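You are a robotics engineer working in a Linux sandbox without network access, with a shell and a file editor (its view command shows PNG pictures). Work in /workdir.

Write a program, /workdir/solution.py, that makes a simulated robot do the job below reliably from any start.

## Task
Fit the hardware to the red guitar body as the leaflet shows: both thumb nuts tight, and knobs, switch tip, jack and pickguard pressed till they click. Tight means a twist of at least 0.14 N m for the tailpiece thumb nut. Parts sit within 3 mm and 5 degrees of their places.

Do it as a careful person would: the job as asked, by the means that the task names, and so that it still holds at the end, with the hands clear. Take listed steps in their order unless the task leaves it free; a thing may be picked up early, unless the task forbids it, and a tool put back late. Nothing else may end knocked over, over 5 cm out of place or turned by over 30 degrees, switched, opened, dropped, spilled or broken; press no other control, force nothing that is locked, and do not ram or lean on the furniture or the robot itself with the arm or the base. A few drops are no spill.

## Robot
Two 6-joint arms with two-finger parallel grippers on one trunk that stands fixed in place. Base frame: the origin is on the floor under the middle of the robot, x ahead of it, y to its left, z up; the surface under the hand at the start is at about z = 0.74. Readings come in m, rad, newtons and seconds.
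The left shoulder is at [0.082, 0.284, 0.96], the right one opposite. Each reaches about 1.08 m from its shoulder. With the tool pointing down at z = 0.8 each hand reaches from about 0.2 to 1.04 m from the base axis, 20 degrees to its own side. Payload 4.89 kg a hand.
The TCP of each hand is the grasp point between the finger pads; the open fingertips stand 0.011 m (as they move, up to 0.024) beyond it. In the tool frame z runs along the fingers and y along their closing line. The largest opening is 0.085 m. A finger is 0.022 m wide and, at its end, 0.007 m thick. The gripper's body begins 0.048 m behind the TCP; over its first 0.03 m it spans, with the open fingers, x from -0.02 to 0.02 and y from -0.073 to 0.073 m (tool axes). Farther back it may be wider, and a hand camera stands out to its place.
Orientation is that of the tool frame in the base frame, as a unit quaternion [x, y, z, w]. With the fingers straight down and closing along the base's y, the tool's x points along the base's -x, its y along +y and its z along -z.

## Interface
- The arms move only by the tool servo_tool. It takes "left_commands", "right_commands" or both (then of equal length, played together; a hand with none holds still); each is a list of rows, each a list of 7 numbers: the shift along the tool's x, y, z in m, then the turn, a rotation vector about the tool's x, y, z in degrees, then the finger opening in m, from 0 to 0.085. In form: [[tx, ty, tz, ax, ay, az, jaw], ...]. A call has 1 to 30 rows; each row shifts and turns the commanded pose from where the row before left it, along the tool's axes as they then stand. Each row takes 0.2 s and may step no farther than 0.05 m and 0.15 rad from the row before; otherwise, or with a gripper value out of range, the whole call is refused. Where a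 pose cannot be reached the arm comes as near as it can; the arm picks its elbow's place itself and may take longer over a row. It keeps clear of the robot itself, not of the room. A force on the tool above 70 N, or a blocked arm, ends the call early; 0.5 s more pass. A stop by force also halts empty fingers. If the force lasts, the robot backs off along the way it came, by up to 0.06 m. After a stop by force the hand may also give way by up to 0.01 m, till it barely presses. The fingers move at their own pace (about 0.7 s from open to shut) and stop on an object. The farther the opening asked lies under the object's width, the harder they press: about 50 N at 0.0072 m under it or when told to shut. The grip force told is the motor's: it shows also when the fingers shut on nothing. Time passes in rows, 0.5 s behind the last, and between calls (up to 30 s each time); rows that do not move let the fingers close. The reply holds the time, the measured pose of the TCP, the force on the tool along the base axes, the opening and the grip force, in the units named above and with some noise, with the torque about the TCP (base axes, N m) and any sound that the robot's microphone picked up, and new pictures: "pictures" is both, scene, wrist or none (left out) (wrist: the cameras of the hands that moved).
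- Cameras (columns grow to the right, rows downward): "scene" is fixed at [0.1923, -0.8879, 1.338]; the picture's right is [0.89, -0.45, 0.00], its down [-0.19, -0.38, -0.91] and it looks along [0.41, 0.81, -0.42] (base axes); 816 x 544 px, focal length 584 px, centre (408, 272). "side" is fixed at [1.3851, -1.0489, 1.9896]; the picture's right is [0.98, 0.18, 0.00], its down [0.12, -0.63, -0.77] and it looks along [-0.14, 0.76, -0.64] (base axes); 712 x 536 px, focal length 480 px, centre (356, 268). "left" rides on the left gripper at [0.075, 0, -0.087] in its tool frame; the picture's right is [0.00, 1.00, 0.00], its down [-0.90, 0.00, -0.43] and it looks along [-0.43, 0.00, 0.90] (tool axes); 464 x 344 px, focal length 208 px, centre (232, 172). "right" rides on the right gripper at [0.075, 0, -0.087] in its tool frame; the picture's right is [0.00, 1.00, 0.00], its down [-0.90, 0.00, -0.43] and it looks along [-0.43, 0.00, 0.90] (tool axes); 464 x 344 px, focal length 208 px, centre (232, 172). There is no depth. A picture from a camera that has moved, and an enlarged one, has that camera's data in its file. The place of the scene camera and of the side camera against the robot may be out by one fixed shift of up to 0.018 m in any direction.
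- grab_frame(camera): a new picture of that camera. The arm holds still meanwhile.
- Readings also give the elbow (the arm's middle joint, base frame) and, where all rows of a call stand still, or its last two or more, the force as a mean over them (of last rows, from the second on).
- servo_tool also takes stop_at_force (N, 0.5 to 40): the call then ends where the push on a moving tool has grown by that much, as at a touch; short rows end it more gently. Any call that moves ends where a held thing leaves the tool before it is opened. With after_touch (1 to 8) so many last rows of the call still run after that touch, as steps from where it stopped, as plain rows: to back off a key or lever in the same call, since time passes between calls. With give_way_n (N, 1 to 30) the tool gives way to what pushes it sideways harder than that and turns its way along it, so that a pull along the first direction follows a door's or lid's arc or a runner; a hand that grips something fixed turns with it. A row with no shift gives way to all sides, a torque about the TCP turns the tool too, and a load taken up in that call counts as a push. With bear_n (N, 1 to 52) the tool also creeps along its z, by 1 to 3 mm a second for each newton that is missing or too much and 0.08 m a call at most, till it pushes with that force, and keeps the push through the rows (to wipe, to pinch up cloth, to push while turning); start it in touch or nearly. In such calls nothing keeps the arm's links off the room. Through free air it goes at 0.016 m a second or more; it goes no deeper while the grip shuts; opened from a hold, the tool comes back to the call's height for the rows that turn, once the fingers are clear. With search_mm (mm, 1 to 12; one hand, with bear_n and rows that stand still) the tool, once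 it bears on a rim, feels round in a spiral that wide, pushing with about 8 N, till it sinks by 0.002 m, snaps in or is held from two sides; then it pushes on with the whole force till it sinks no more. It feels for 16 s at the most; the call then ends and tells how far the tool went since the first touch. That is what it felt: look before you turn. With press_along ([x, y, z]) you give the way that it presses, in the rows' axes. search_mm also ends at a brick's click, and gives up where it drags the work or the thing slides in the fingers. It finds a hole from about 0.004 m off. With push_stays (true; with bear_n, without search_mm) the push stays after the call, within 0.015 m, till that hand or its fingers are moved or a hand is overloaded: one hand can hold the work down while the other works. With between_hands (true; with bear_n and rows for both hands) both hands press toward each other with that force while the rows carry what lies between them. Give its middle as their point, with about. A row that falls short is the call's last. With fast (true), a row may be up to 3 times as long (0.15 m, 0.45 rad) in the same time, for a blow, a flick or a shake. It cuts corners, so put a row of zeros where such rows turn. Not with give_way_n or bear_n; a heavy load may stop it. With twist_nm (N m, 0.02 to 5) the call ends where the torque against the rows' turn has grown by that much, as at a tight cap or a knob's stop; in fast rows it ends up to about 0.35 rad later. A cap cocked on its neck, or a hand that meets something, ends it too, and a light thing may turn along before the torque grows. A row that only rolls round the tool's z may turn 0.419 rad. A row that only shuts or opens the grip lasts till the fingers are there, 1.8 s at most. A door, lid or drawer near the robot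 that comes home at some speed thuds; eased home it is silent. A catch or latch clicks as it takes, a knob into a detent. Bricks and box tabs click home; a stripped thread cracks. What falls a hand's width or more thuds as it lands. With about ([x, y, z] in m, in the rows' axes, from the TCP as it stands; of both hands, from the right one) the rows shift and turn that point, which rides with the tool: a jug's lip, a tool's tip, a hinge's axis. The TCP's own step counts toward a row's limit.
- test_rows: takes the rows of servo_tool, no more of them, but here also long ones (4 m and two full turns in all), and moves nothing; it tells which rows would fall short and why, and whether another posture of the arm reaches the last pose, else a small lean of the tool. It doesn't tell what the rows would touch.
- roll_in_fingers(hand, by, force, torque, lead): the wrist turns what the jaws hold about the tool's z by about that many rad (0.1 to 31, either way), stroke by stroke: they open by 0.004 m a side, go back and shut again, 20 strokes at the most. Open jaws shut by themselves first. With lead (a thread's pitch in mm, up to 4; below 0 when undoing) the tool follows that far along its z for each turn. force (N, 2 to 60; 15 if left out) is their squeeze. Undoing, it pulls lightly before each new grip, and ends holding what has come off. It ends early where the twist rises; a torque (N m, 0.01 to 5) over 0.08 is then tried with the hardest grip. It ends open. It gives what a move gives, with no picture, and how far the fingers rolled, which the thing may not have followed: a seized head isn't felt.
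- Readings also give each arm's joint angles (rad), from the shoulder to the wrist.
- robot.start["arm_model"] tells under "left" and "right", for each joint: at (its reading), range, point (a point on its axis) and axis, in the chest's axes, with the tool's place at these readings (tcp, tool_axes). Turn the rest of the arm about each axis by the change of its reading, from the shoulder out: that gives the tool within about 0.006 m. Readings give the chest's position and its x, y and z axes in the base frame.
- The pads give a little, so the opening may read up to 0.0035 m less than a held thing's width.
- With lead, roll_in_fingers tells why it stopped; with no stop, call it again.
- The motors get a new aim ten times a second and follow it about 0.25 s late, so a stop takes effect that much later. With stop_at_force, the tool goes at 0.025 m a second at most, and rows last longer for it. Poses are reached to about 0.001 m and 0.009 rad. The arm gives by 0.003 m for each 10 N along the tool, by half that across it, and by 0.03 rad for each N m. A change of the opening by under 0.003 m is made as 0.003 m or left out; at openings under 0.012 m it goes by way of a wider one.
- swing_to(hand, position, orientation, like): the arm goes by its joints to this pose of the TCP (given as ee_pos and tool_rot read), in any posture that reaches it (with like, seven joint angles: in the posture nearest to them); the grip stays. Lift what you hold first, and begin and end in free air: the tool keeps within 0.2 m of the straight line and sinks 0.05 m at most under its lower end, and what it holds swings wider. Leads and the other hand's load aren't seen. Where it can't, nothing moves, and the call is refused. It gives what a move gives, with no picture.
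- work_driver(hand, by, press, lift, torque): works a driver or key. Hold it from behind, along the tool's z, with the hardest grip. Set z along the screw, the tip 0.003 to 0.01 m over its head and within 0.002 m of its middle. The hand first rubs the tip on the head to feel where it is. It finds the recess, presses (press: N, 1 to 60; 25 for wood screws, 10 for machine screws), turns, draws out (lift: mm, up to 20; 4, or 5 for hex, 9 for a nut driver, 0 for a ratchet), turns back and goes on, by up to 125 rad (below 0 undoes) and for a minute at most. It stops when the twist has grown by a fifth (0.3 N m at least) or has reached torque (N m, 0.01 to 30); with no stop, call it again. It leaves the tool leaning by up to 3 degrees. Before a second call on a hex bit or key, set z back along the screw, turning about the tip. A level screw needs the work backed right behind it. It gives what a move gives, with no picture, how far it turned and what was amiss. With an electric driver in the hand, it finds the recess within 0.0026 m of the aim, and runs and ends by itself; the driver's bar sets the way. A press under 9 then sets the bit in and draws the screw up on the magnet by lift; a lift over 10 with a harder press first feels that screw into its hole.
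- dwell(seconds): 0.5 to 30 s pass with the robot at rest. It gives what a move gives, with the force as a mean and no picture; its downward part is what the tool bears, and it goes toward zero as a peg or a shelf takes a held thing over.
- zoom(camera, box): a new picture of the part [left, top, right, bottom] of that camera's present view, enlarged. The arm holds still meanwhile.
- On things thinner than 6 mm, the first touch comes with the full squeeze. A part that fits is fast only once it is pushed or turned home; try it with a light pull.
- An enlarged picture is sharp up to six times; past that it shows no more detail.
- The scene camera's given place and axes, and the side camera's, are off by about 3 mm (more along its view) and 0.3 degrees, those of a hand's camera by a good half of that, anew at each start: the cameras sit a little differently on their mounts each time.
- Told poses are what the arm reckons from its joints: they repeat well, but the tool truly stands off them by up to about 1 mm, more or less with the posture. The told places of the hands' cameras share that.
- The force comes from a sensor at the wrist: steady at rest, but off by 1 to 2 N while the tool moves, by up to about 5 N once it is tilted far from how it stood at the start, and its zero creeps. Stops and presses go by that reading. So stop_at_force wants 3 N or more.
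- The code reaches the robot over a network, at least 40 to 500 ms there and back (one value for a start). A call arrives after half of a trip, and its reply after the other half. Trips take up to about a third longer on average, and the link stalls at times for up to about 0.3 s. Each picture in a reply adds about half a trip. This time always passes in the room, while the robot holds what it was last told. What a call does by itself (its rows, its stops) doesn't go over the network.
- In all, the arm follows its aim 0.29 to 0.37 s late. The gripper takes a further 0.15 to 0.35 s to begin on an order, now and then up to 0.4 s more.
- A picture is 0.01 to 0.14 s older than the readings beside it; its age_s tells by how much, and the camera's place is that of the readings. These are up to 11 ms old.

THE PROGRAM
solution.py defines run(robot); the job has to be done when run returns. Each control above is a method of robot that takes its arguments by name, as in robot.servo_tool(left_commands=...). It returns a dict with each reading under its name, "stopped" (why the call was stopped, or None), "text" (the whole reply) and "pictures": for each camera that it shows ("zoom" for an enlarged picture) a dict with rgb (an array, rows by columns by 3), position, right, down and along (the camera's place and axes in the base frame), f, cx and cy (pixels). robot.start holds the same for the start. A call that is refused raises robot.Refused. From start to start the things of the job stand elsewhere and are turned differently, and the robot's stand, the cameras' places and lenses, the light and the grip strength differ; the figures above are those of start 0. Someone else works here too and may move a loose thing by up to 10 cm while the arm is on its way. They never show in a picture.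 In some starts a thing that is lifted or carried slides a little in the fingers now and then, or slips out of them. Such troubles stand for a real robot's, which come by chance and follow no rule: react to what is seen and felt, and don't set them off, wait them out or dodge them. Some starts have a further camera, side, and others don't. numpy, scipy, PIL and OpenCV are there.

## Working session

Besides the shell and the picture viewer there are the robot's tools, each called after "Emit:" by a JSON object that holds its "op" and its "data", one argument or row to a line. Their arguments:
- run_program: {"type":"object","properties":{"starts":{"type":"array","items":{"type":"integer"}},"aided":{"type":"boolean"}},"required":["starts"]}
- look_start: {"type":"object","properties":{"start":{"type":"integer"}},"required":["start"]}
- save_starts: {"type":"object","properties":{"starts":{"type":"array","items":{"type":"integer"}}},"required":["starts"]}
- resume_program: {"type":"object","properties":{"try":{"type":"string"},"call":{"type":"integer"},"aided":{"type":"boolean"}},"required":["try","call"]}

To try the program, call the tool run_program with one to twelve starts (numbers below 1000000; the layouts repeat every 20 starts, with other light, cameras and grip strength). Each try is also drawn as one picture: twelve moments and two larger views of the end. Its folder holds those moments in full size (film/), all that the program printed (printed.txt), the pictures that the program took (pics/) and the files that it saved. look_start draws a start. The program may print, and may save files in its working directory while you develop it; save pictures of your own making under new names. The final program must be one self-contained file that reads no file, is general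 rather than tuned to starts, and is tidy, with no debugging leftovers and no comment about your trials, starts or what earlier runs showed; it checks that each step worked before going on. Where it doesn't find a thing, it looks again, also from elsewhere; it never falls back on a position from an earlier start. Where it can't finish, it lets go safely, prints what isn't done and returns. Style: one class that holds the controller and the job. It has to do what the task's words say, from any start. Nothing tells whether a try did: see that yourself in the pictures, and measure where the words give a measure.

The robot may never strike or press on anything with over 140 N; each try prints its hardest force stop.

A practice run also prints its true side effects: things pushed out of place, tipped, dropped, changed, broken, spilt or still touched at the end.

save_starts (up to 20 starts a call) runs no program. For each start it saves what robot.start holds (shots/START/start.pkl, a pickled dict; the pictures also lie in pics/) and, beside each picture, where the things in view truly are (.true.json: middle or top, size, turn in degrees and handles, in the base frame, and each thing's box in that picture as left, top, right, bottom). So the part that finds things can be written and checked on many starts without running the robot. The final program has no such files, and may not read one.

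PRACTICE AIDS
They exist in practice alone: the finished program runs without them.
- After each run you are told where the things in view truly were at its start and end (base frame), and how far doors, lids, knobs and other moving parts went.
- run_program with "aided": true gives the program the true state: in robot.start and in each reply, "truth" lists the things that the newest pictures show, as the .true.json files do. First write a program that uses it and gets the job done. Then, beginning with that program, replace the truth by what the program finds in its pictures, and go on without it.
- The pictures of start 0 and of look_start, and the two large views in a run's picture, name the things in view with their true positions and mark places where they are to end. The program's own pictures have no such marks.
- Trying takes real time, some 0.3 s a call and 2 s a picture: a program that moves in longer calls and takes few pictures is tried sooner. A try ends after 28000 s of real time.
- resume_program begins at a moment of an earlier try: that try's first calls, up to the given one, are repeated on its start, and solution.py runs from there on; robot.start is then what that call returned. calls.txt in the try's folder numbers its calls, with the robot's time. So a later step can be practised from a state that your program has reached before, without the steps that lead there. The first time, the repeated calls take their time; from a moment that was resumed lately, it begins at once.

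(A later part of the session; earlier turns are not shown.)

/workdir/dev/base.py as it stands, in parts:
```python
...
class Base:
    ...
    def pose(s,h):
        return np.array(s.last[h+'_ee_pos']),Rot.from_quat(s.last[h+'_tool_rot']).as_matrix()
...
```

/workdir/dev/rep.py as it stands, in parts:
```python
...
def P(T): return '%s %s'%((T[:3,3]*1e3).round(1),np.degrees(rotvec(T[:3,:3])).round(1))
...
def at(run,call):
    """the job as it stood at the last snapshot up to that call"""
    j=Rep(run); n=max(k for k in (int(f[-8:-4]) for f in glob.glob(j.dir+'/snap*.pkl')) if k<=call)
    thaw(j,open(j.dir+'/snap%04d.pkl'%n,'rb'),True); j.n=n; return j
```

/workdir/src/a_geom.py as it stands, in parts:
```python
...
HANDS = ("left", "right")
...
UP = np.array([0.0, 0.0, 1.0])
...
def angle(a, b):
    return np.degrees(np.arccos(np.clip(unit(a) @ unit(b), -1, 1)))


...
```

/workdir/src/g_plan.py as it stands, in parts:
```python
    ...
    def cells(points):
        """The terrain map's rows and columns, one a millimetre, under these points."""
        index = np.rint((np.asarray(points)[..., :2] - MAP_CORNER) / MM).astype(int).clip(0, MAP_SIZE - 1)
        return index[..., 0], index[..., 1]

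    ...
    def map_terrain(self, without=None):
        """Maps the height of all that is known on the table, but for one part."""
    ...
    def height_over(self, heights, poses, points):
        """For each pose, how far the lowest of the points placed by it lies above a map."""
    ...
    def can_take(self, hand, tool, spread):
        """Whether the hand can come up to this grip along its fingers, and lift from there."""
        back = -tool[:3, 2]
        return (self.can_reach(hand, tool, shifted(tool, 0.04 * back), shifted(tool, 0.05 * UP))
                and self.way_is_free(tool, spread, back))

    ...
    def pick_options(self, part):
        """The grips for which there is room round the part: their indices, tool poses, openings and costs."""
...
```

Emit:
{"op": "run_program", "data": {
  "starts": [177,171,163,164,166,167,169,172],
  "aided": true
}}

```text
start 177: the program ran to its end; ended at 1901 s after 930 calls; force stops 0; side effects: none; picture: runs/018_start177/film.png
truly, at the start (base frame, m): cream bar pickup middle [0.847, 0.205, 0.761], turned -34.0 degrees; black bar pickup middle [0.945, 0.266, 0.757], turned 8.0 degrees; six-saddle bridge middle [0.641, 0.209, 0.755], turned 104.0 degrees; stop tailpiece middle [0.676, 0.339, 0.754], turned 99.0 degrees; control plate middle [0.955, -0.334, 0.761], turned 12.0 degrees; amber control knob middle [0.819, -0.332, 0.757], turned -89.0 degrees; amber control knob middle [0.858, -0.351, 0.757], turned 176.0 degrees; amber control knob middle [0.709, -0.473, 0.753], turned -99.0 degrees; tailpiece thumb nut middle [0.788, 0.291, 0.754], turned 50.0 degrees; tailpiece thumb nut middle [0.612, 0.278, 0.754], turned 15.0 degrees; switch tip middle [0.611, -0.283,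 0.755], turned 46.0 degrees; output jack cup middle [0.946, -0.471, 0.752], turned 59.0 degrees; raised pickguard middle [0.706, -0.35, 0.758], turned 161.0 degrees; guitar work board middle [0.765, -0.06, 0.752], turned -90.0 degrees; half-size guitar body middle [0.784, -0.055, 0.779], turned -90.0 degrees; blue patch plug middle [0.855, 0.382, 0.747], turned -90.0 degrees
truly, at the end (base frame, m): cream bar pickup middle [0.785, -0.135, 0.784], turned -90.0 degrees; black bar pickup middle [0.785, -0.044, 0.784], turned 90.0 degrees; six-saddle bridge middle [0.785, -0.005, 0.798], turned 90.0 degrees; stop tailpiece middle [0.785, 0.04, 0.795], turned 90.0 degrees; control plate middle [0.696, 0.021, 0.788], turned -90.0 degrees; amber control knob middle [0.696, 0.066, 0.799], turned -61.0 degrees; amber control knob middle [0.696, 0.0, 0.799], turned -165.0 degrees; amber control knob middle [0.696, 0.033, 0.799], turned -78.0 degrees; tailpiece thumb nut middle [0.744, 0.039, 0.806], turned -3.0 degrees; tailpiece thumb nut middle [0.826, 0.039, 0.806], turned -11.0 degrees; switch tip middle [0.696, -0.03, 0.803], turned -113.0 degrees; output jack cup middle [0.765, 0.093, 0.783], turned 120.0 degrees; raised pickguard middle [0.714, -0.124, 0.788], turned -90.0 degrees
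All the hardware is fitted.
fitted 13 cpu 246 MB 442

start 171: the program ran to its end; ended at 1541 s after 785 calls; force stops 0; side effects: none; picture: runs/018_start171/film.png
truly, at the start (base frame, m): cream bar pickup middle [0.81, 0.245, 0.761], turned -87.0 degrees; black bar pickup middle [0.89, 0.329, 0.759], turned 102.0 degrees; six-saddle bridge middle [0.599, 0.291, 0.755], turned 127.0 degrees; stop tailpiece middle [0.545, 0.177, 0.752], turned 150.0 degrees; control plate middle [0.853, -0.297, 0.764], turned -163.0 degrees; amber control knob middle [0.76, -0.265, 0.757], turned -90.0 degrees; amber control knob middle [0.76, -0.325, 0.757], turned -90.0 degrees; amber control knob middle [0.697, -0.377, 0.757], turned -10.0 degrees; tailpiece thumb nut middle [0.56, 0.401, 0.75], turned -2.0 degrees; tailpiece thumb nut middle [0.725, 0.304, 0.754], turned -105.0 degrees; switch tip middle [0.729, -0.3, 0.755], turned 87.0 degrees; output jack cup middle [0.544, -0.083, 0.753], turned 50.0 degrees; raised pickguard middle [0.557, -0.253, 0.754], turned -80.0 degrees; blue patch plug middle [0.805, 0.432, 0.747], turned -90.0 degrees; blue patch plug middle [0.805, 0.474, 0.747], turned -90.0 degrees; red patch plug middle [0.805, 0.516, 0.747], turned -90.0 degrees
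truly, at the end (base frame, m): cream bar pickup middle [0.735, -0.085, 0.784], turned -90.0 degrees; black bar pickup middle [0.735, 0.005, 0.784], turned 90.0 degrees; six-saddle bridge middle [0.735, 0.045, 0.798], turned 90.0 degrees; stop tailpiece middle [0.734, 0.088, 0.795], turned 90.0 degrees; control plate middle [0.645, 0.069, 0.788], turned -90.0 degrees; amber control knob middle [0.645, 0.081, 0.799], turned -52.0 degrees; amber control knob middle [0.645, 0.048, 0.799], turned -34.0 degrees; amber control knob middle [0.645, 0.114, 0.799], turned 23.0 degrees; tailpiece thumb nut middle [0.694, 0.089, 0.806], turned 149.0 degrees; tailpiece thumb nut middle [0.776, 0.089, 0.806], turned -122.0 degrees; switch tip middle [0.646, 0.019, 0.803], turned -19.0 degrees; output jack cup middle [0.715, 0.143, 0.783], turned 75.0 degrees; raised pickguard middle [0.664, -0.074, 0.788], turned -90.0 degrees
All the hardware is fitted.
fitted 13 cpu 211 MB 443

start 163: the program ran to its end; ended at 2444 s after 1261 calls; force stops 0; side effects: none; picture: runs/018_start163/film.png
truly, at the start (base frame, m): cream bar pickup middle [1.013, 0.284, 0.752], turned -59.0 degrees; black bar pickup middle [0.822, 0.363, 0.761], turned -23.0 degrees; six-saddle bridge middle [0.694, 0.259, 0.755], turned -76.0 degrees; stop tailpiece middle [0.625, 0.16, 0.754], turned 1.0 degrees; control plate middle [0.935, -0.294, 0.763], turned 178.0 degrees; amber control knob middle [0.81, -0.265, 0.757], turned -90.0 degrees; amber control knob middle [0.841, -0.332, 0.757], turned 92.0 degrees; amber control knob middle [0.774, -0.421, 0.752], turned 7.0 degrees; tailpiece thumb nut middle [0.64, 0.343, 0.754], turned -77.0 degrees; tailpiece thumb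 nut middle [0.595, 0.388, 0.75], turned 88.0 degrees; output jack cup middle [0.613, -0.143, 0.762], turned -90.0 degrees; raised pickguard middle [0.608, -0.357, 0.753], turned -59.0 degrees; blue patch plug middle [0.855, 0.432, 0.747], turned -90.0 degrees; half-size guitar body middle [0.784, -0.005, 0.779], turned -90.0 degrees; guitar work board middle [0.765, -0.01, 0.752], turned -90.0 degrees
truly, at the end (base frame, m): cream bar pickup middle [0.785, -0.085, 0.784], turned -90.0 degrees; black bar pickup middle [0.785, 0.005, 0.784], turned 90.0 degrees; six-saddle bridge middle [0.784, 0.046, 0.798], turned -90.0 degrees; stop tailpiece middle [0.784, 0.09, 0.795], turned 90.0 degrees; control plate middle [0.695, 0.07, 0.788], turned -90.0 degrees; amber control knob middle [0.695, 0.115, 0.799], turned -68.0 degrees; amber control knob middle [0.695, 0.082, 0.799], turned 131.0 degrees; amber control knob middle [0.695, 0.049, 0.799], turned -6.0 degrees; tailpiece thumb nut middle [0.825, 0.089, 0.806], turned -91.0 degrees; tailpiece thumb nut middle [0.743, 0.089, 0.806], turned 71.0 degrees; switch tip middle [0.939, -0.271, 0.746], turned -83.0 degrees; output jack cup middle [0.764, 0.143, 0.783], turned -45.0 degrees; raised pickguard middle [0.607, -0.357, 0.753], turned -60.0 degrees
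Not fitted: switch tip, pickguard.
fitted 11 cpu 716 MB 443

start 164: the program ran to its end; ended at 2275 s after 1041 calls; force stops 0; side effects: none; picture: runs/018_start164/film.png
truly, at the start (base frame, m): cream bar pickup middle [0.895, 0.198, 0.752], turned -4.0 degrees; black bar pickup middle [0.884, 0.333, 0.76], turned -76.0 degrees; six-saddle bridge middle [0.75, 0.355, 0.755], turned 118.0 degrees; stop tailpiece middle [0.55, 0.348, 0.753], turned -40.0 degrees; control plate middle [0.83, -0.325, 0.764], turned -90.0 degrees; amber control knob middle [0.959, -0.273, 0.748], turned 177.0 degrees; amber control knob middle [0.771, -0.272, 0.757], turned 79.0 degrees; amber control knob middle [0.667, -0.423, 0.748], turned 84.0 degrees; tailpiece thumb nut middle [0.591, 0.282, 0.754], turned -89.0 degrees; tailpiece thumb nut middle [0.684, 0.355, 0.754], turned 83.0 degrees; output jack cup middle [0.709, -0.254, 0.762], turned 25.0 degrees; raised pickguard middle [0.552, -0.405, 0.749], turned -46.0 degrees; guitar work board middle [0.715, -0.01, 0.752], turned -90.0 degrees; half-size guitar body middle [0.734, -0.005, 0.779], turned -90.0 degrees; blue patch plug middle [0.805, 0.432, 0.747], turned -90.0 degrees; yellow patch plug middle [0.805, -0.452, 0.747], turned -90.0 degrees
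truly, at the end (base frame, m): cream bar pickup middle [0.735, -0.085, 0.784], turned 90.0 degrees; black bar pickup middle [0.735, 0.005, 0.784], turned -90.0 degrees; six-saddle bridge middle [0.735, 0.045, 0.798], turned 90.0 degrees; stop tailpiece middle [0.736, 0.089, 0.795], turned -90.0 degrees; control plate middle [0.646, 0.07, 0.788], turned -90.0 degrees; amber control knob middle [0.646, 0.049, 0.799], turned 173.0 degrees; amber control knob middle [0.646, 0.082, 0.799], turned 127.0 degrees; amber control knob middle [0.646, 0.115, 0.799], turned 33.0 degrees; tailpiece thumb nut middle [0.776, 0.089, 0.806], turned -117.0 degrees; tailpiece thumb nut middle [0.694, 0.089, 0.806], turned 39.0 degrees; switch tip middle [0.882, -0.399, 0.746], turned 92.0 degrees; output jack cup middle [0.715, 0.143, 0.783], turned 75.0 degrees; raised pickguard middle [0.552, -0.405, 0.749], turned -46.0 degrees
Not fitted: switch tip, pickguard.
fitted 11 cpu 541 MB 434

start 166: the program ran to its end; ended at 1838 s after 804 calls; force stops 0; side effects: none; picture: runs/018_start166/film.png
truly, at the start (base frame, m): cream bar pickup middle [0.821, 0.177, 0.761], turned -85.0 degrees; black bar pickup middle [0.885, 0.301, 0.759], turned 156.0 degrees; six-saddle bridge middle [0.56, 0.245, 0.755], turned -138.0 degrees; stop tailpiece middle [0.717, 0.324, 0.754], turned -116.0 degrees; control plate middle [0.85, -0.347, 0.764], turned -73.0 degrees; amber control knob middle [0.76, -0.315, 0.757], turned -90.0 degrees; amber control knob middle [0.968, -0.332, 0.748], turned 23.0 degrees; amber control knob middle [0.698, -0.381, 0.757], turned -169.0 degrees; tailpiece thumb nut middle [0.561, 0.312, 0.754], turned -173.0 degrees; tailpiece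 thumb nut middle [0.729, 0.211, 0.754], turned 139.0 degrees; switch tip middle [0.714, -0.296, 0.755], turned -132.0 degrees; output jack cup middle [0.815, -0.48, 0.755], turned -59.0 degrees; raised pickguard middle [0.566, -0.143, 0.757], turned -83.0 degrees; guitar work board middle [0.715, -0.06, 0.752], turned -90.0 degrees; half-size guitar body middle [0.734, -0.055, 0.779], turned -90.0 degrees; blue patch plug middle [0.805, 0.382, 0.747], turned -90.0 degrees
truly, at the end (base frame, m): cream bar pickup middle [0.735, -0.135, 0.784], turned -90.0 degrees; black bar pickup middle [0.735, -0.045, 0.784], turned 90.0 degrees; six-saddle bridge middle [0.735, -0.005, 0.798], turned -90.0 degrees; stop tailpiece middle [0.735, 0.039, 0.795], turned -90.0 degrees; control plate middle [0.646, 0.02, 0.788], turned -90.0 degrees; amber control knob middle [0.646, 0.065, 0.799], turned -67.0 degrees; amber control knob middle [0.646, 0.032, 0.799], turned 42.0 degrees; amber control knob middle [0.646, -0.001, 0.799], turned -52.0 degrees; tailpiece thumb nut middle [0.776, 0.039, 0.806], turned 162.0 degrees; tailpiece thumb nut middle [0.694, 0.039, 0.806], turned 117.0 degrees; switch tip middle [0.646, -0.03, 0.803], turned -45.0 degrees; output jack cup middle [0.715, 0.093, 0.783], turned 60.0 degrees; raised pickguard middle [0.664, -0.124, 0.788], turned -90.0 degrees
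All the hardware is fitted.
fitted 13 cpu 212 MB 431

start 167: the program ran to its end; ended at 1592 s after 728 calls; force stops 0; side effects: none; picture: runs/018_start167/film.png
truly, at the start (base frame, m): cream bar pickup middle [0.808, 0.257, 0.761], turned 137.0 degrees; black bar pickup middle [0.939, 0.304, 0.752], turned -117.0 degrees; six-saddle bridge middle [0.608, 0.37, 0.755], turned 92.0 degrees; stop tailpiece middle [0.592, 0.298, 0.754], turned 31.0 degrees; control plate middle [0.855, -0.274, 0.764], turned 84.0 degrees; amber control knob middle [0.776, -0.271, 0.757], turned -112.0 degrees; amber control knob middle [0.76, -0.325, 0.757], turned -90.0 degrees; amber control knob middle [0.562, -0.31, 0.757], turned 83.0 degrees; tailpiece thumb nut middle [0.689, 0.304, 0.754], turned -36.0 degrees; tailpiece thumb nut middle [0.667, 0.229, 0.754], turned -153.0 degrees; switch tip middle [0.687, -0.249, 0.755], turned 145.0 degrees; output jack cup middle [0.721, -0.379, 0.762], turned 36.0 degrees; raised pickguard middle [0.613, -0.271, 0.758], turned -90.0 degrees; yellow patch plug middle [0.805, -0.452, 0.747], turned -90.0 degrees; yellow patch plug middle [0.805, -0.494, 0.747], turned -90.0 degrees; green patch plug middle [0.805, -0.536, 0.747], turned -90.0 degrees
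truly, at the end (base frame, m): cream bar pickup middle [0.735, -0.085, 0.784], turned 90.0 degrees; black bar pickup middle [0.734, 0.005, 0.784], turned -90.0 degrees; six-saddle bridge middle [0.735, 0.045, 0.798], turned 90.0 degrees; stop tailpiece middle [0.734, 0.089, 0.795], turned 90.0 degrees; control plate middle [0.646, 0.07, 0.788], turned -90.0 degrees; amber control knob middle [0.646, 0.082, 0.799], turned -55.0 degrees; amber control knob middle [0.646, 0.115, 0.799], turned -67.0 degrees; amber control knob middle [0.646, 0.049, 0.799], turned 127.0 degrees; tailpiece thumb nut middle [0.693, 0.089, 0.806], turned -65.0 degrees; tailpiece thumb nut middle [0.775, 0.089, 0.806], turned 162.0 degrees; switch tip middle [0.646, 0.019, 0.803], turned -22.0 degrees; output jack cup middle [0.714, 0.143, 0.783], turned 75.0 degrees; raised pickguard middle [0.664, -0.074, 0.788], turned -90.0 degrees
All the hardware is fitted.
fitted 13 cpu 172 MB 433

start 169: the program ran to its end; ended at 2633 s after 1634 calls; force stops 0; side effects: none; picture: runs/018_start169/film.png
truly, at the start (base frame, m): cream bar pickup middle [0.924, 0.27, 0.761], turned 82.0 degrees; black bar pickup middle [0.843, 0.412, 0.761], turned -9.0 degrees; six-saddle bridge middle [0.629, 0.0, 0.755], turned 8.0 degrees; stop tailpiece middle [0.699, 0.387, 0.754], turned -126.0 degrees; control plate middle [0.929, -0.255, 0.764], turned -126.0 degrees; amber control knob middle [0.81, -0.215, 0.757], turned -90.0 degrees; amber control knob middle [0.825, -0.256, 0.757], turned 16.0 degrees; amber control knob middle [0.675, -0.238, 0.757], turned -129.0 degrees; tailpiece thumb nut middle [0.633, 0.296, 0.754], turned 30.0 degrees; tailpiece thumb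 nut middle [0.778, 0.291, 0.754], turned -91.0 degrees; switch tip middle [0.587, -0.099, 0.746], turned -93.0 degrees; output jack cup middle [0.592, -0.133, 0.753], turned -20.0 degrees; raised pickguard middle [0.672, -0.335, 0.753], turned -84.0 degrees; guitar work board middle [0.765, 0.04, 0.752], turned -90.0 degrees; half-size guitar body middle [0.784, 0.045, 0.779], turned -90.0 degrees; yellow patch plug middle [0.855, -0.402, 0.747], turned -90.0 degrees
truly, at the end (base frame, m): cream bar pickup middle [0.785, -0.035, 0.784], turned 90.0 degrees; black bar pickup middle [0.785, 0.054, 0.784], turned -90.0 degrees; six-saddle bridge middle [0.784, 0.095, 0.798], turned 90.0 degrees; stop tailpiece middle [0.785, 0.139, 0.795], turned -90.0 degrees; control plate middle [0.696, 0.119, 0.788], turned -90.0 degrees; amber control knob middle [0.696, 0.131, 0.799], turned -8.0 degrees; amber control knob middle [0.696, 0.098, 0.799], turned 61.0 degrees; amber control knob middle [0.696, 0.164, 0.799], turned -156.0 degrees; tailpiece thumb nut middle [0.826, 0.139, 0.806], turned 29.0 degrees; tailpiece thumb nut middle [0.744, 0.139, 0.806], turned -103.0 degrees; switch tip middle [0.699, 0.067, 0.808], turned -101.0 degrees; output jack cup middle [0.764, 0.193, 0.783], turned -46.0 degrees; raised pickguard middle [0.672, -0.336, 0.753], turned -84.0 degrees
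Not fitted: switch tip, pickguard.
fitted 11 cpu 580 MB 451

start 172: the program ran to its end; ended at 2815 s after 1356 calls; force stops 0; side effects: none; picture: runs/018_start172/film.png
truly, at the start (base frame, m): cream bar pickup middle [0.844, 0.28, 0.761], turned 92.0 degrees; black bar pickup middle [0.846, 0.36, 0.761], turned 23.0 degrees; six-saddle bridge middle [0.582, 0.141, 0.755], turned -1.0 degrees; stop tailpiece middle [0.685, 0.262, 0.754], turned 136.0 degrees; control plate middle [0.906, -0.33, 0.761], turned 133.0 degrees; amber control knob middle [0.76, -0.265, 0.757], turned -90.0 degrees; amber control knob middle [0.798, -0.295, 0.757], turned 155.0 degrees; amber control knob middle [0.692, -0.232, 0.757], turned 36.0 degrees; tailpiece thumb nut middle [0.605, 0.318, 0.754], turned 87.0 degrees; tailpiece thumb nut middle [0.758, 0.372, 0.754], turned 47.0 degrees; switch tip middle [0.841, -0.426, 0.746], turned -82.0 degrees; output jack cup middle [0.564, -0.253, 0.762], turned 64.0 degrees; raised pickguard middle [0.59, -0.378, 0.757], turned -54.0 degrees; half-size guitar body middle [0.734, -0.005, 0.779], turned -90.0 degrees; guitar work board middle [0.715, -0.01, 0.752], turned -90.0 degrees; blue patch plug middle [0.805, 0.432, 0.747], turned -90.0 degrees
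truly, at the end (base frame, m): cream bar pickup middle [0.735, -0.085, 0.784], turned 90.0 degrees; black bar pickup middle [0.735, 0.005, 0.784], turned 90.0 degrees; six-saddle bridge middle [0.734, 0.045, 0.798], turned 90.0 degrees; stop tailpiece middle [0.734, 0.089, 0.795], turned 91.0 degrees; control plate middle [0.645, 0.07, 0.788], turned -90.0 degrees; amber control knob middle [0.644, 0.082, 0.799], turned -52.0 degrees; amber control knob middle [0.645, 0.049, 0.799], turned -152.0 degrees; amber control knob middle [0.644, 0.115, 0.799], turned 61.0 degrees; tailpiece thumb nut middle [0.775, 0.09, 0.806], turned 63.0 degrees; tailpiece thumb nut middle [0.693, 0.089, 0.806], turned 16.0 degrees; switch tip middle [0.73, -0.419, 0.746], turned -90.0 degrees; output jack cup middle [0.714, 0.143, 0.783], turned 75.0 degrees; raised pickguard middle [0.59, -0.378, 0.757], turned -54.0 degrees
Not fitted: switch tip, pickguard.
fitted 11 cpu 421 MB 437
```

```bash
cd /workdir && for r in 163 164 169 172; do echo "=== $r"; grep -nE "switch tip|TROUBLE|BUG|PUSH" runs/018_start$r/log.txt | grep -v SURVEY | cut -c1-170 | head -24; done
```

```text
=== 163
11:[86 112s] TROUBLE the left hand was stopped: stopped in row 4 (left hand): the held thing left the tool; the commanded pose is now the measured one
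26:[166 227s] PUSH left lean 30 [1067.4  286.   772.6] [-40.   0.   0.]
28:[184 263s] TROUBLE the cream pickup is not where it was expected
31:[218 313s] TROUBLE the cream pickup is not where it was expected
33:[225 327s] TROUBLE the cream pickup is not where it was expected
34:[225 327s] TROUBLE no cream pickup is in sight
126:[614 1210s] TROUBLE the right hand cannot reach its goal
178:[816 1520s] inspect switch tip [ 951.1 -357.   746.1] tilt 90.2 share 0.77 rating 0.50 | truth d [0.1 0.  0.1] tilt 90
180:[816 1520s] PUSH right lean 0 [ 954.9 -378.6  769.7] [-6.9 39.4  0. ]
181:[828 1544s] inspect switch tip [ 946.4 -329.3  746.2] tilt 89.8 share 0.79 rating 0.54 | truth d [ 0.4 -0.3  0.2] tilt 90
183:[828 1544s] PUSH right lean 0 [ 942.2 -352.9  769.7] [ 6.9 39.4  0. ]
184:[840 1568s] inspect switch tip [ 943.3 -304.5  746.5] tilt 87.3 share 0.76 rating 0.39 | truth d [ 0.3 -0.5  0.5] tilt 90
186:[840 1568s] PUSH right lean 0 [ 939.1 -328.1  770.1] [ 6.9 39.4  0. ]
187:[852 1592s] inspect switch tip [ 939.2 -271.2  746. ] tilt 89.6 share 0.79 rating 0.54 | truth d [ 0.2 -0.2  0. ] tilt 90
189:[852 1592s] TROUBLE no way found to get at the switch tip
190:[858 1604s] inspect switch tip [ 939.4 -271.   746.2] tilt 89.6 share 0.80 rating 0.55 | truth d [ 0.4 -0.   0.2] tilt 90
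192:[858 1604s] TROUBLE no way found to get at the switch tip
193:[864 1617s] inspect switch tip [ 939.4 -271.1  746. ] tilt 89.4 share 0.80 rating 0.56 | truth d [ 0.4 -0.1 -0. ] tilt 90
195:[864 1617s] TROUBLE no way found to get at the switch tip
196:[870 1629s] inspect switch tip [ 939.3 -271.   746. ] tilt 89.6 share 0.83 rating 0.55 | truth d [ 0.3 -0.   0. ] tilt 90
198:[870 1629s] TROUBLE no way found to get at the switch tip
199:[876 1641s] inspect switch tip [ 939.5 -271.1  745.8] tilt 89.7 share 0.82 rating 0.54 | truth d [ 0.5 -0.1 -0.2] tilt 90
201:[876 1641s] TROUBLE no way found to get at the switch tip
202:[882 1653s] inspect switch tip [ 939.4 -271.   746. ] tilt 89.5 share 0.78 rating 0.51 | truth d [ 0.4 -0.  -0. ] tilt 90
=== 164
149:[614 1335s] inspect switch tip [ 881.9 -399.4  746. ] tilt 90.3 share 0.73 rating 0.38 | truth d [-0.1 -0.4  0. ] tilt 90
151:[614 1335s] TROUBLE no way found to get at the switch tip
152:[620 1348s] inspect switch tip [ 882.  -399.4  745.4] tilt 90.3 share 0.77 rating 0.42 | truth d [-0.  -0.4 -0.6] tilt 90
154:[620 1348s] TROUBLE no way found to get at the switch tip
155:[626 1362s] inspect switch tip [ 882.  -399.5  745.8] tilt 90.2 share 0.83 rating 0.49 | truth d [-0.  -0.5 -0.2] tilt 90
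157:[626 1362s] TROUBLE no way found to get at the switch tip
158:[632 1375s] inspect switch tip [ 882.  -399.6  745.5] tilt 90.2 share 0.83 rating 0.48 | truth d [ 0.  -0.6 -0.5] tilt 90
160:[632 1375s] TROUBLE no way found to get at the switch tip
161:[638 1388s] inspect switch tip [ 882.  -399.5  745.9] tilt 90.2 share 0.80 rating 0.45 | truth d [ 0.  -0.5 -0.1] tilt 90
163:[638 1388s] TROUBLE no way found to get at the switch tip
164:[644 1401s] inspect switch tip [ 881.9 -399.7  745.8] tilt 90.2 share 0.83 rating 0.49 | truth d [-0.1 -0.7 -0.2] tilt 90
166:[644 1401s] TROUBLE no way found to get at the switch tip
167:[650 1415s] inspect switch tip [ 882.  -399.6  745.9] tilt 90.2 share 0.83 rating 0.48 | truth d [ 0.  -0.6 -0.1] tilt 90
169:[650 1415s] TROUBLE no way found to get at the switch tip
170:[656 1427s] inspect switch tip [ 881.8 -399.4  745.9] tilt 90.2 share 0.81 rating 0.46 | truth d [-0.2 -0.4 -0.1] tilt 90
172:[656 1427s] TROUBLE no way found to get at the switch tip
173:[662 1440s] inspect switch tip [ 881.9 -399.6  745.6] tilt 90.4 share 0.76 rating 0.41 | truth d [-0.1 -0.6 -0.4] tilt 90
175:[662 1440s] TROUBLE no way found to get at the switch tip
176:[668 1453s] inspect switch tip [ 882.  -399.5  745.5] tilt 90.3 share 0.79 rating 0.44 | truth d [-0.  -0.5 -0.5] tilt 90
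178:[668 1453s] TROUBLE no way found to get at the switch tip
179:[674 1466s] inspect switch tip [ 882.  -399.6  745.9] tilt 90.2 share 0.82 rating 0.47 | truth d [-0.  -0.6 -0.1] tilt 90
181:[674 1466s] TROUBLE no way found to get at the switch tip
182:[680 1478s] inspect switch tip [ 882.  -399.6  745.6] tilt 90.1 share 0.77 rating 0.43 | truth d [-0.  -0.6 -0.4] tilt 90
184:[680 1478s] TROUBLE no way found to get at the switch tip
=== 169
109:[450 1048s] TROUBLE the control plate does not sit right
162:[663 1413s] inspect switch tip [588.5 -99.8 746.5] tilt 90.2 share 0.76 rating 0.43 | truth d [ 1.5 -0.8  0.5] tilt 90
173:[709 1493s] EXAM switch tip NONE share 0.36 aside 2.4 above 6.3 lean 3.6  | truth d [-0.3  0.8  1.6] tilt 31
174:[709 1493s] TROUBLE the switch tip is not on its seat
176:[767 1539s] TROUBLE no switch tip is in sight
178:[825 1607s] TROUBLE no switch tip is in sight
180:[835 1648s] EXAM switch tip NONE share 0.35 aside 2.1 above 6.8 lean 0.5  | truth d [-2.1  2.1  1.1] tilt 31
181:[835 1648s] TROUBLE the switch tip is not on its seat
183:[892 1689s] TROUBLE no switch tip is in sight
185:[950 1760s] TROUBLE no switch tip is in sight
187:[960 1802s] EXAM switch tip NONE share 0.35 aside 2.1 above 6.9 lean 1.7  | truth d [-2.1  2.   1.1] tilt 31
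188:[960 1802s] TROUBLE the switch tip is not on its seat
190:[1017 1843s] TROUBLE no switch tip is in sight
192:[1075 1912s] TROUBLE no switch tip is in sight
194:[1133 1982s] TROUBLE no switch tip is in sight
196:[1143 2023s] EXAM switch tip NONE share 0.36 aside 2.2 above 6.6 lean 1.8  | truth d [-2.   2.1  0.7] tilt 31
197:[1143 2023s] TROUBLE the switch tip is not on its seat
199:[1200 2064s] TROUBLE no switch tip is in sight
201:[1258 2135s] TROUBLE no switch tip is in sight
203:[1268 2181s] EXAM switch tip NONE share 0.35 aside 2.1 above 6.8 lean 0.7  | truth d [-2.1  2.1  0.7] tilt 31
204:[1268 2181s] TROUBLE the switch tip is not on its seat
206:[1325 2222s] TROUBLE no switch tip is in sight
208:[1383 2296s] TROUBLE no switch tip is in sight
210:[1441 2366s] TROUBLE no switch tip is in sight
=== 172
146:[599 1217s] inspect switch tip [ 841.1 -426.   746.2] tilt 90.4 share 0.83 rating 0.45 | truth d [0.1 0.  0.2] tilt 90
148:[599 1217s] PUSH right lean 0 [ 865.1 -426.   769.8] [-40.   0.   0.]
149:[611 1240s] inspect switch tip [ 806.4 -425.3  746.5] tilt 89.7 share 0.84 rating 0.45 | truth d [-0.6 -0.3  0.5] tilt 90
151:[611 1240s] PUSH right lean 0 [ 828.4 -425.3  770. ] [-40.   0.   0.]
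152:[623 1263s] inspect switch tip [ 769.7 -424.8  746.2] tilt 90.3 share 0.84 rating 0.46 | truth d [-0.3  0.2  0.2] tilt 90
154:[623 1263s] PUSH right lean 0 [ 791.7 -424.8  769.8] [-40.   0.   0.]
155:[635 1288s] inspect switch tip [ 733.5 -424.3  746. ] tilt 91.0 share 0.77 rating 0.39 | truth d [-0.5 -0.3  0. ] tilt 90
157:[635 1288s] PUSH right lean 0 [ 711.5 -424.3  769.6] [40.  0.  0.]
158:[647 1314s] inspect switch tip [ 770.  -424.9  746.3] tilt 90.2 share 0.81 rating 0.42 | truth d [0.  0.1 0.3] tilt 90
160:[647 1314s] PUSH right lean 0 [ 792.  -424.9  769.9] [-40.   0.   0.]
161:[659 1339s] inspect switch tip [ 733.7 -424.7  745.8] tilt 90.1 share 0.84 rating 0.46 | truth d [-0.3  0.3 -0.2] tilt 90
163:[659 1339s] PUSH right lean 0 [ 711.7 -424.7  769.4] [40.  0.  0.]
164:[671 1365s] inspect switch tip [ 770.4 -425.   746.1] tilt 90.0 share 0.85 rating 0.47 | truth d [-0.6  0.   0.1] tilt 90
166:[671 1365s] PUSH right lean 0 [ 792.4 -425.   769.7] [-40.   0.   0.]
167:[683 1390s] inspect switch tip [ 733.6 -424.6  746.1] tilt 90.1 share 0.82 rating 0.43 | truth d [-0.4  0.4  0.1] tilt 90
169:[683 1390s] PUSH right lean 0 [ 711.6 -424.6  769.7] [40.  0.  0.]
170:[695 1416s] inspect switch tip [ 770.8 -424.8  746.2] tilt 90.0 share 0.82 rating 0.44 | truth d [-0.2  0.2  0.2] tilt 90
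172:[695 1416s] PUSH right lean 0 [ 792.8 -424.8  769.8] [-40.   0.   0.]
173:[707 1441s] inspect switch tip [ 734.1 -424.4  746.2] tilt 90.2 share 0.84 rating 0.47 | truth d [ 0.1 -0.4  0.2] tilt 90
175:[707 1441s] PUSH right lean 0 [ 712.1 -424.4  769.7] [40.  0.  0.]
176:[719 1467s] inspect switch tip [ 770.7 -424.5  746.1] tilt 90.4 share 0.82 rating 0.43 | truth d [-0.3  0.5  0.1] tilt 90
178:[719 1467s] PUSH right lean 0 [ 792.7 -424.5  769.7] [-40.   0.   0.]
179:[731 1491s] inspect switch tip [ 733.8 -424.3  746.3] tilt 90.1 share 0.85 rating 0.46 | truth d [-0.2 -0.3  0.3] tilt 90
181:[731 1491s] PUSH right lean 0 [ 711.8 -424.3  769.9] [40.  0.  0.]
```

```bash
cd /workdir && for r in 177 171 166 167; do echo "=== $r"; grep -E "TROUBLE|BUG|PUSH|REOPEN|plan NONE|pop" runs/018_start$r/log.txt | cut -c1-170 | head -24; done; for r in 163 164 169 172; do echo "== $r"; grep SURVEY runs/018_start$r/log.txt | grep -o "^\[[0-9 s]*\]\|switch tip \[[^;|]*\|missing.*" | tr '\n' ' ' | cut -c1-900; echo; done
```

```text
=== 177
[73 110s] plan NONE
[73 110s] PUSH left lean 0 [955.5 327.7 780. ] [ -6.9 -39.4   0. ]
[91 151s] TROUBLE the black pickup is not where it was expected
[383 805s] TROUBLE the thumb nut slipped out of the fingers
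[603 1322s] TROUBLE the body is not where it was expected
[690 1479s] TROUBLE the right hand was stopped: stopped in row 4 (right hand): the held thing left the tool; the commanded pose is now the measured one
=== 171
[76 97s] TROUBLE the black pickup is no longer where it was
[88 111s] TROUBLE the black pickup is not where it was expected
=== 166
[447 1108s] TROUBLE the body is not where it was expected
[780 1770s] REVIEW tailpiece 0.54 [0.3 1.4 9. ] REOPENED
=== 167
== 163
[66 46s] switch tip [ 950. -357.  745.] t87 0.80/0.53 missing ['thumb nut'] [115 124s] missing ['thumb nut'] [212 277s] missing ['cream pickup', 'thumb nut'] [283 357s] switch tip [ 950. -357.  747.] t78 0.80/0.45 missing ['thumb nut'] 

== 164
[66 59s] switch tip [ 882. -400.  746.] t90 0.82/0.42 missing [] 

== 169
[66 63s] switch tip [589. -99. 746.] t91 0.73/0.24 missing ['knob', 'switch tip'] [767 1539s] missing ['switch tip'] [825 1607s] missing ['switch tip'] [892 1689s] missing ['switch tip'] [950 1760s] missing ['switch tip'] [1017 1843s] missing ['switch tip'] [1075 1912s] missing ['switch tip'] [1133 1982s] missing ['switch tip'] [1200 2064s] missing ['switch tip'] [1258 2135s] missing ['switch tip'] [1325 2222s] missing ['switch tip'] [1383 2296s] missing ['switch tip'] [1441 2366s] missing ['switch tip'] [1508 2446s] missing ['switch tip'] [1566 2517s] missing ['switch tip'] [1633 2601s] missing ['switch tip'] 

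== 172
[66 50s] switch tip [ 839. -426.  748.] t76 0.82/0.47 missing [] 
```

```bash
cd /workdir && cat > /tmp/t8.py <<'E'
exec(open('/workdir/dev/rep.py').read())
import collections
for run,call in (('018_start164',620),('018_start172',625),('018_start163',860)):
    j=at(run,call); step=j.steps[11]
    part=[p for p in j.loose if p.kind.name=='switch tip'][0]; kind=part.kind; print(run,P(part.pose),part.pose[:3,2].round(2).tolist())
    j.map_terrain(without=part)
    print('ground',j.terrain.ground[j.cells(part.pose[:3,3])]*1e3,'near',j.terrain.near[j.cells(part.pose[:3,3])]*1e3,'gap',j.height_over(j.terrain.ground, part.pose[None], part.kind.skin)*1e3)
    index,tools,spreads,costs=j.pick_options(part)
    print(len(index))
    for k in np.argsort(costs)[:12]:
        T=tools[k]; g=kind.grips.pose[index[k]]
        print('%.1f'%costs[k],'lean %.0f grip lean %.0f'%(angle(T[:3,2],-UP),angle(g[:3,2],-UP)),'spread %.0f'%(spreads[k]*1e3),T[:3,3]*1e3,[j.can_take(h,T,spreads[k]) for h in HANDS])
    print('lean of grips',collections.Counter(np.degrees(np.arccos(-kind.grips.pose[index][:,2,2])).round().tolist()))
    j.map_terrain(); r,c=j.cells(part.pose[:3,3])
    cv2.imwrite('/tmp/m_%s.png'%run,cv2.resize((np.clip((j.terrain.near[r-120:r+120,c-120:c+120]-0.738)/0.04,0,1)*255).astype(np.uint8),None,fx=2,fy=2))
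cv2.imwrite('/workdir/view/a.png',np.hstack([cv2.imread('/tmp/m_%s.png'%r) for r in ('018_start164','018_start172','018_start163')]))
E
OMP_NUM_THREADS=1 python3 /tmp/t8.py; grep -h -A1 "inspect switch tip" runs/018_start1{77,71,66,67,69}/log.txt runs/014*/log.txt | cut -c1-190 | grep -v "^--"
```

```text
018_start164 [ 882.  -399.4  745.4] [-90.1  -6.1  -1.9] [-0.05, 1.0, -0.0]
ground 739.27655 near 739.27655 gap [-5.]
0
lean of grips Counter()
018_start172 [ 770.9 -425.3  746.5] [-7.6 89.5 -8.5] [1.0, -0.01, 0.0]
ground 739.74664 near 739.74664 gap [0.8]
0
lean of grips Counter()
018_start163 [ 939.4 -271.   746.2] [-8.9 89.2  2.8] [0.99, 0.13, 0.01]
ground 740.42694 near 740.42694 gap [-0.2]
61
3.0 lean 4 grip lean 90 spread 26 [ 942.1 -269.3  765.7] [False, np.True_]
3.1 lean 4 grip lean 90 spread 26 [ 945.  -268.9  765.7] [False, np.True_]
3.7 lean 4 grip lean 90 spread 26 [ 942.  -269.3  766.7] [False, np.True_]
3.9 lean 4 grip lean 90 spread 26 [ 945.  -268.9  766.7] [False, np.True_]
4.2 lean 16 grip lean 105 spread 26 [ 936.3 -269.9  768.2] [False, False]
4.2 lean 16 grip lean 105 spread 26 [ 936.3 -269.9  768.2] [False, np.True_]
4.3 lean 16 grip lean 105 spread 26 [ 939.4 -269.5  768. ] [False, False]
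4.3 lean 16 grip lean 105 spread 26 [ 939.4 -269.5  768. ] [False, np.True_]
4.8 lean 4 grip lean 90 spread 26 [ 942.  -269.2  767.5] [False, np.True_]
4.9 lean 4 grip lean 90 spread 26 [ 945.  -268.8  767.5] [False, np.True_]
5.6 lean 16 grip lean 105 spread 26 [ 939.2 -269.5  769. ] [False, np.True_]
5.6 lean 16 grip lean 105 spread 26 [ 939.2 -269.5  769. ] [False, False]
lean of grips Counter({105.0: 20, 90.0: 17, 135.0: 12, 120.0: 12})
[822 1683s] inspect switch tip [ 610.4 -283.4  755.1] tilt 90.3 share 0.78 rating 0.46 | truth d [-0.6 -0.4  0.1] tilt 90
[822 1683s] plan seat right cost 8.9 lean 46 grip lean 45 width 11.8 spread 26.0 in hand [-3.   0.  22.9] [128.7 -74.3 -53.3] t 0
[676 1349s] inspect switch tip [ 728.5 -299.8  755.2] tilt 91.3 share 0.79 rating 0.34 | truth d [-0.5  0.2  0.2] tilt 90
[676 1349s] plan seat right cost 12.1 lean 31 grip lean 60 width 11.8 spread 26.0 in hand [ 3.   0.  23.6] [  0. 120.   0.] t 0
[618 1421s] inspect switch tip [ 714.6 -297.8  755.4] tilt 90.1 share 0.83 rating 0.37 | truth d [-0.4  0.2  0.4] tilt 90
[618 1421s] plan seat right cost 11.1 lean 45 grip lean 45 width 11.8 spread 26.0 in hand [ 6.  -0.  24.7] [-17.6 134.1  -7.3] t 0
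[604 1354s] inspect switch tip [ 688.  -247.5  755.6] tilt 90.0 share 0.82 rating 0.50 | truth d [ 0.  -0.5  0.6] tilt 90
[604 1354s] plan seat right cost 13.3 lean 31 grip lean 60 width 11.8 spread 26.0 in hand [ 6.  -0.  22.8] [ 31.3 116.8  18.1] t 0
[663 1413s] inspect switch tip [588.5 -99.8 746.5] tilt 90.2 share 0.76 rating 0.43 | truth d [ 1.5 -0.8  0.5] tilt 90
[663 1413s] plan seat right cost 11.0 lean 46 grip lean 45 width 11.8 spread 26.0 in hand [ 6.   0.  24.7] [  0. 135.   0.] t 0
[658 1488s] inspect switch tip [ 542.6 -395.1  746.2] tilt 90.2 share 0.81 rating 0.49 | truth d [ 0.6 -0.1  0.2] tilt 90
[658 1488s] plan seat right cost 16.0 lean 60 grip lean 30 width 11.8 spread 16.0 in hand [-6.   0.  25.4] [151.2 -62.6 -40.5] t 0
[657 1328s] inspect switch tip [ 791.1 -334.   754.8] tilt 89.5 share 0.83 rating 0.56 | truth d [-0.9  0.  -0.2] tilt 90
[657 1328s] plan seat right cost 13.7 lean 30 grip lean 60 width 11.8 spread 26.0 in hand [-6.  -0.  22.8] [  46.7 -112.7  -27. ] t 0
[802 1502s] inspect switch tip [ 707.  -240.3  754.9] tilt 89.4 share 0.85 rating 0.47 | truth d [-0.  -0.3 -0.1] tilt 90
[802 1502s] plan seat right cost 11.0 lean 45 grip lean 45 width 11.8 spread 26.0 in hand [-6.   0.  24.7] [  35.2 -131.2  -14.6] t 0
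[592 1327s] inspect switch tip [ 618.7 -440.   755. ] tilt 90.2 share 0.79 rating 0.35 | truth d [-0.3  0.   0. ] tilt 90
[592 1327s] plan seat right cost 10.8 lean 46 grip lean 45 width 11.8 spread 26.0 in hand [ 6.   0.  24.7] [  0. 135.   0.] t 0
[621 1276s] inspect switch tip [ 569.  -300.4  755.1] tilt 90.2 share 0.86 rating 0.54 | truth d [-0.   0.6  0.1] tilt 90
[621 1276s] plan seat right cost 9.8 lean 45 grip lean 45 width 11.8 spread 26.0 in hand [ 6.   0.  22.9] [ 52.4 126.5  21.7] t 0
[966 2282s] inspect switch tip [ 713.7 -324.8  754.5] tilt 90.1 share 0.83 rating 0.51 | truth d [-0.3  0.2 -0.5] tilt 90
[966 2282s] plan seat right cost 13.1 lean 46 grip lean 45 width 11.8 spread 20.0 in hand [ 6.   0.  25.4] [-52.4 126.5 -21.7] t 0
```

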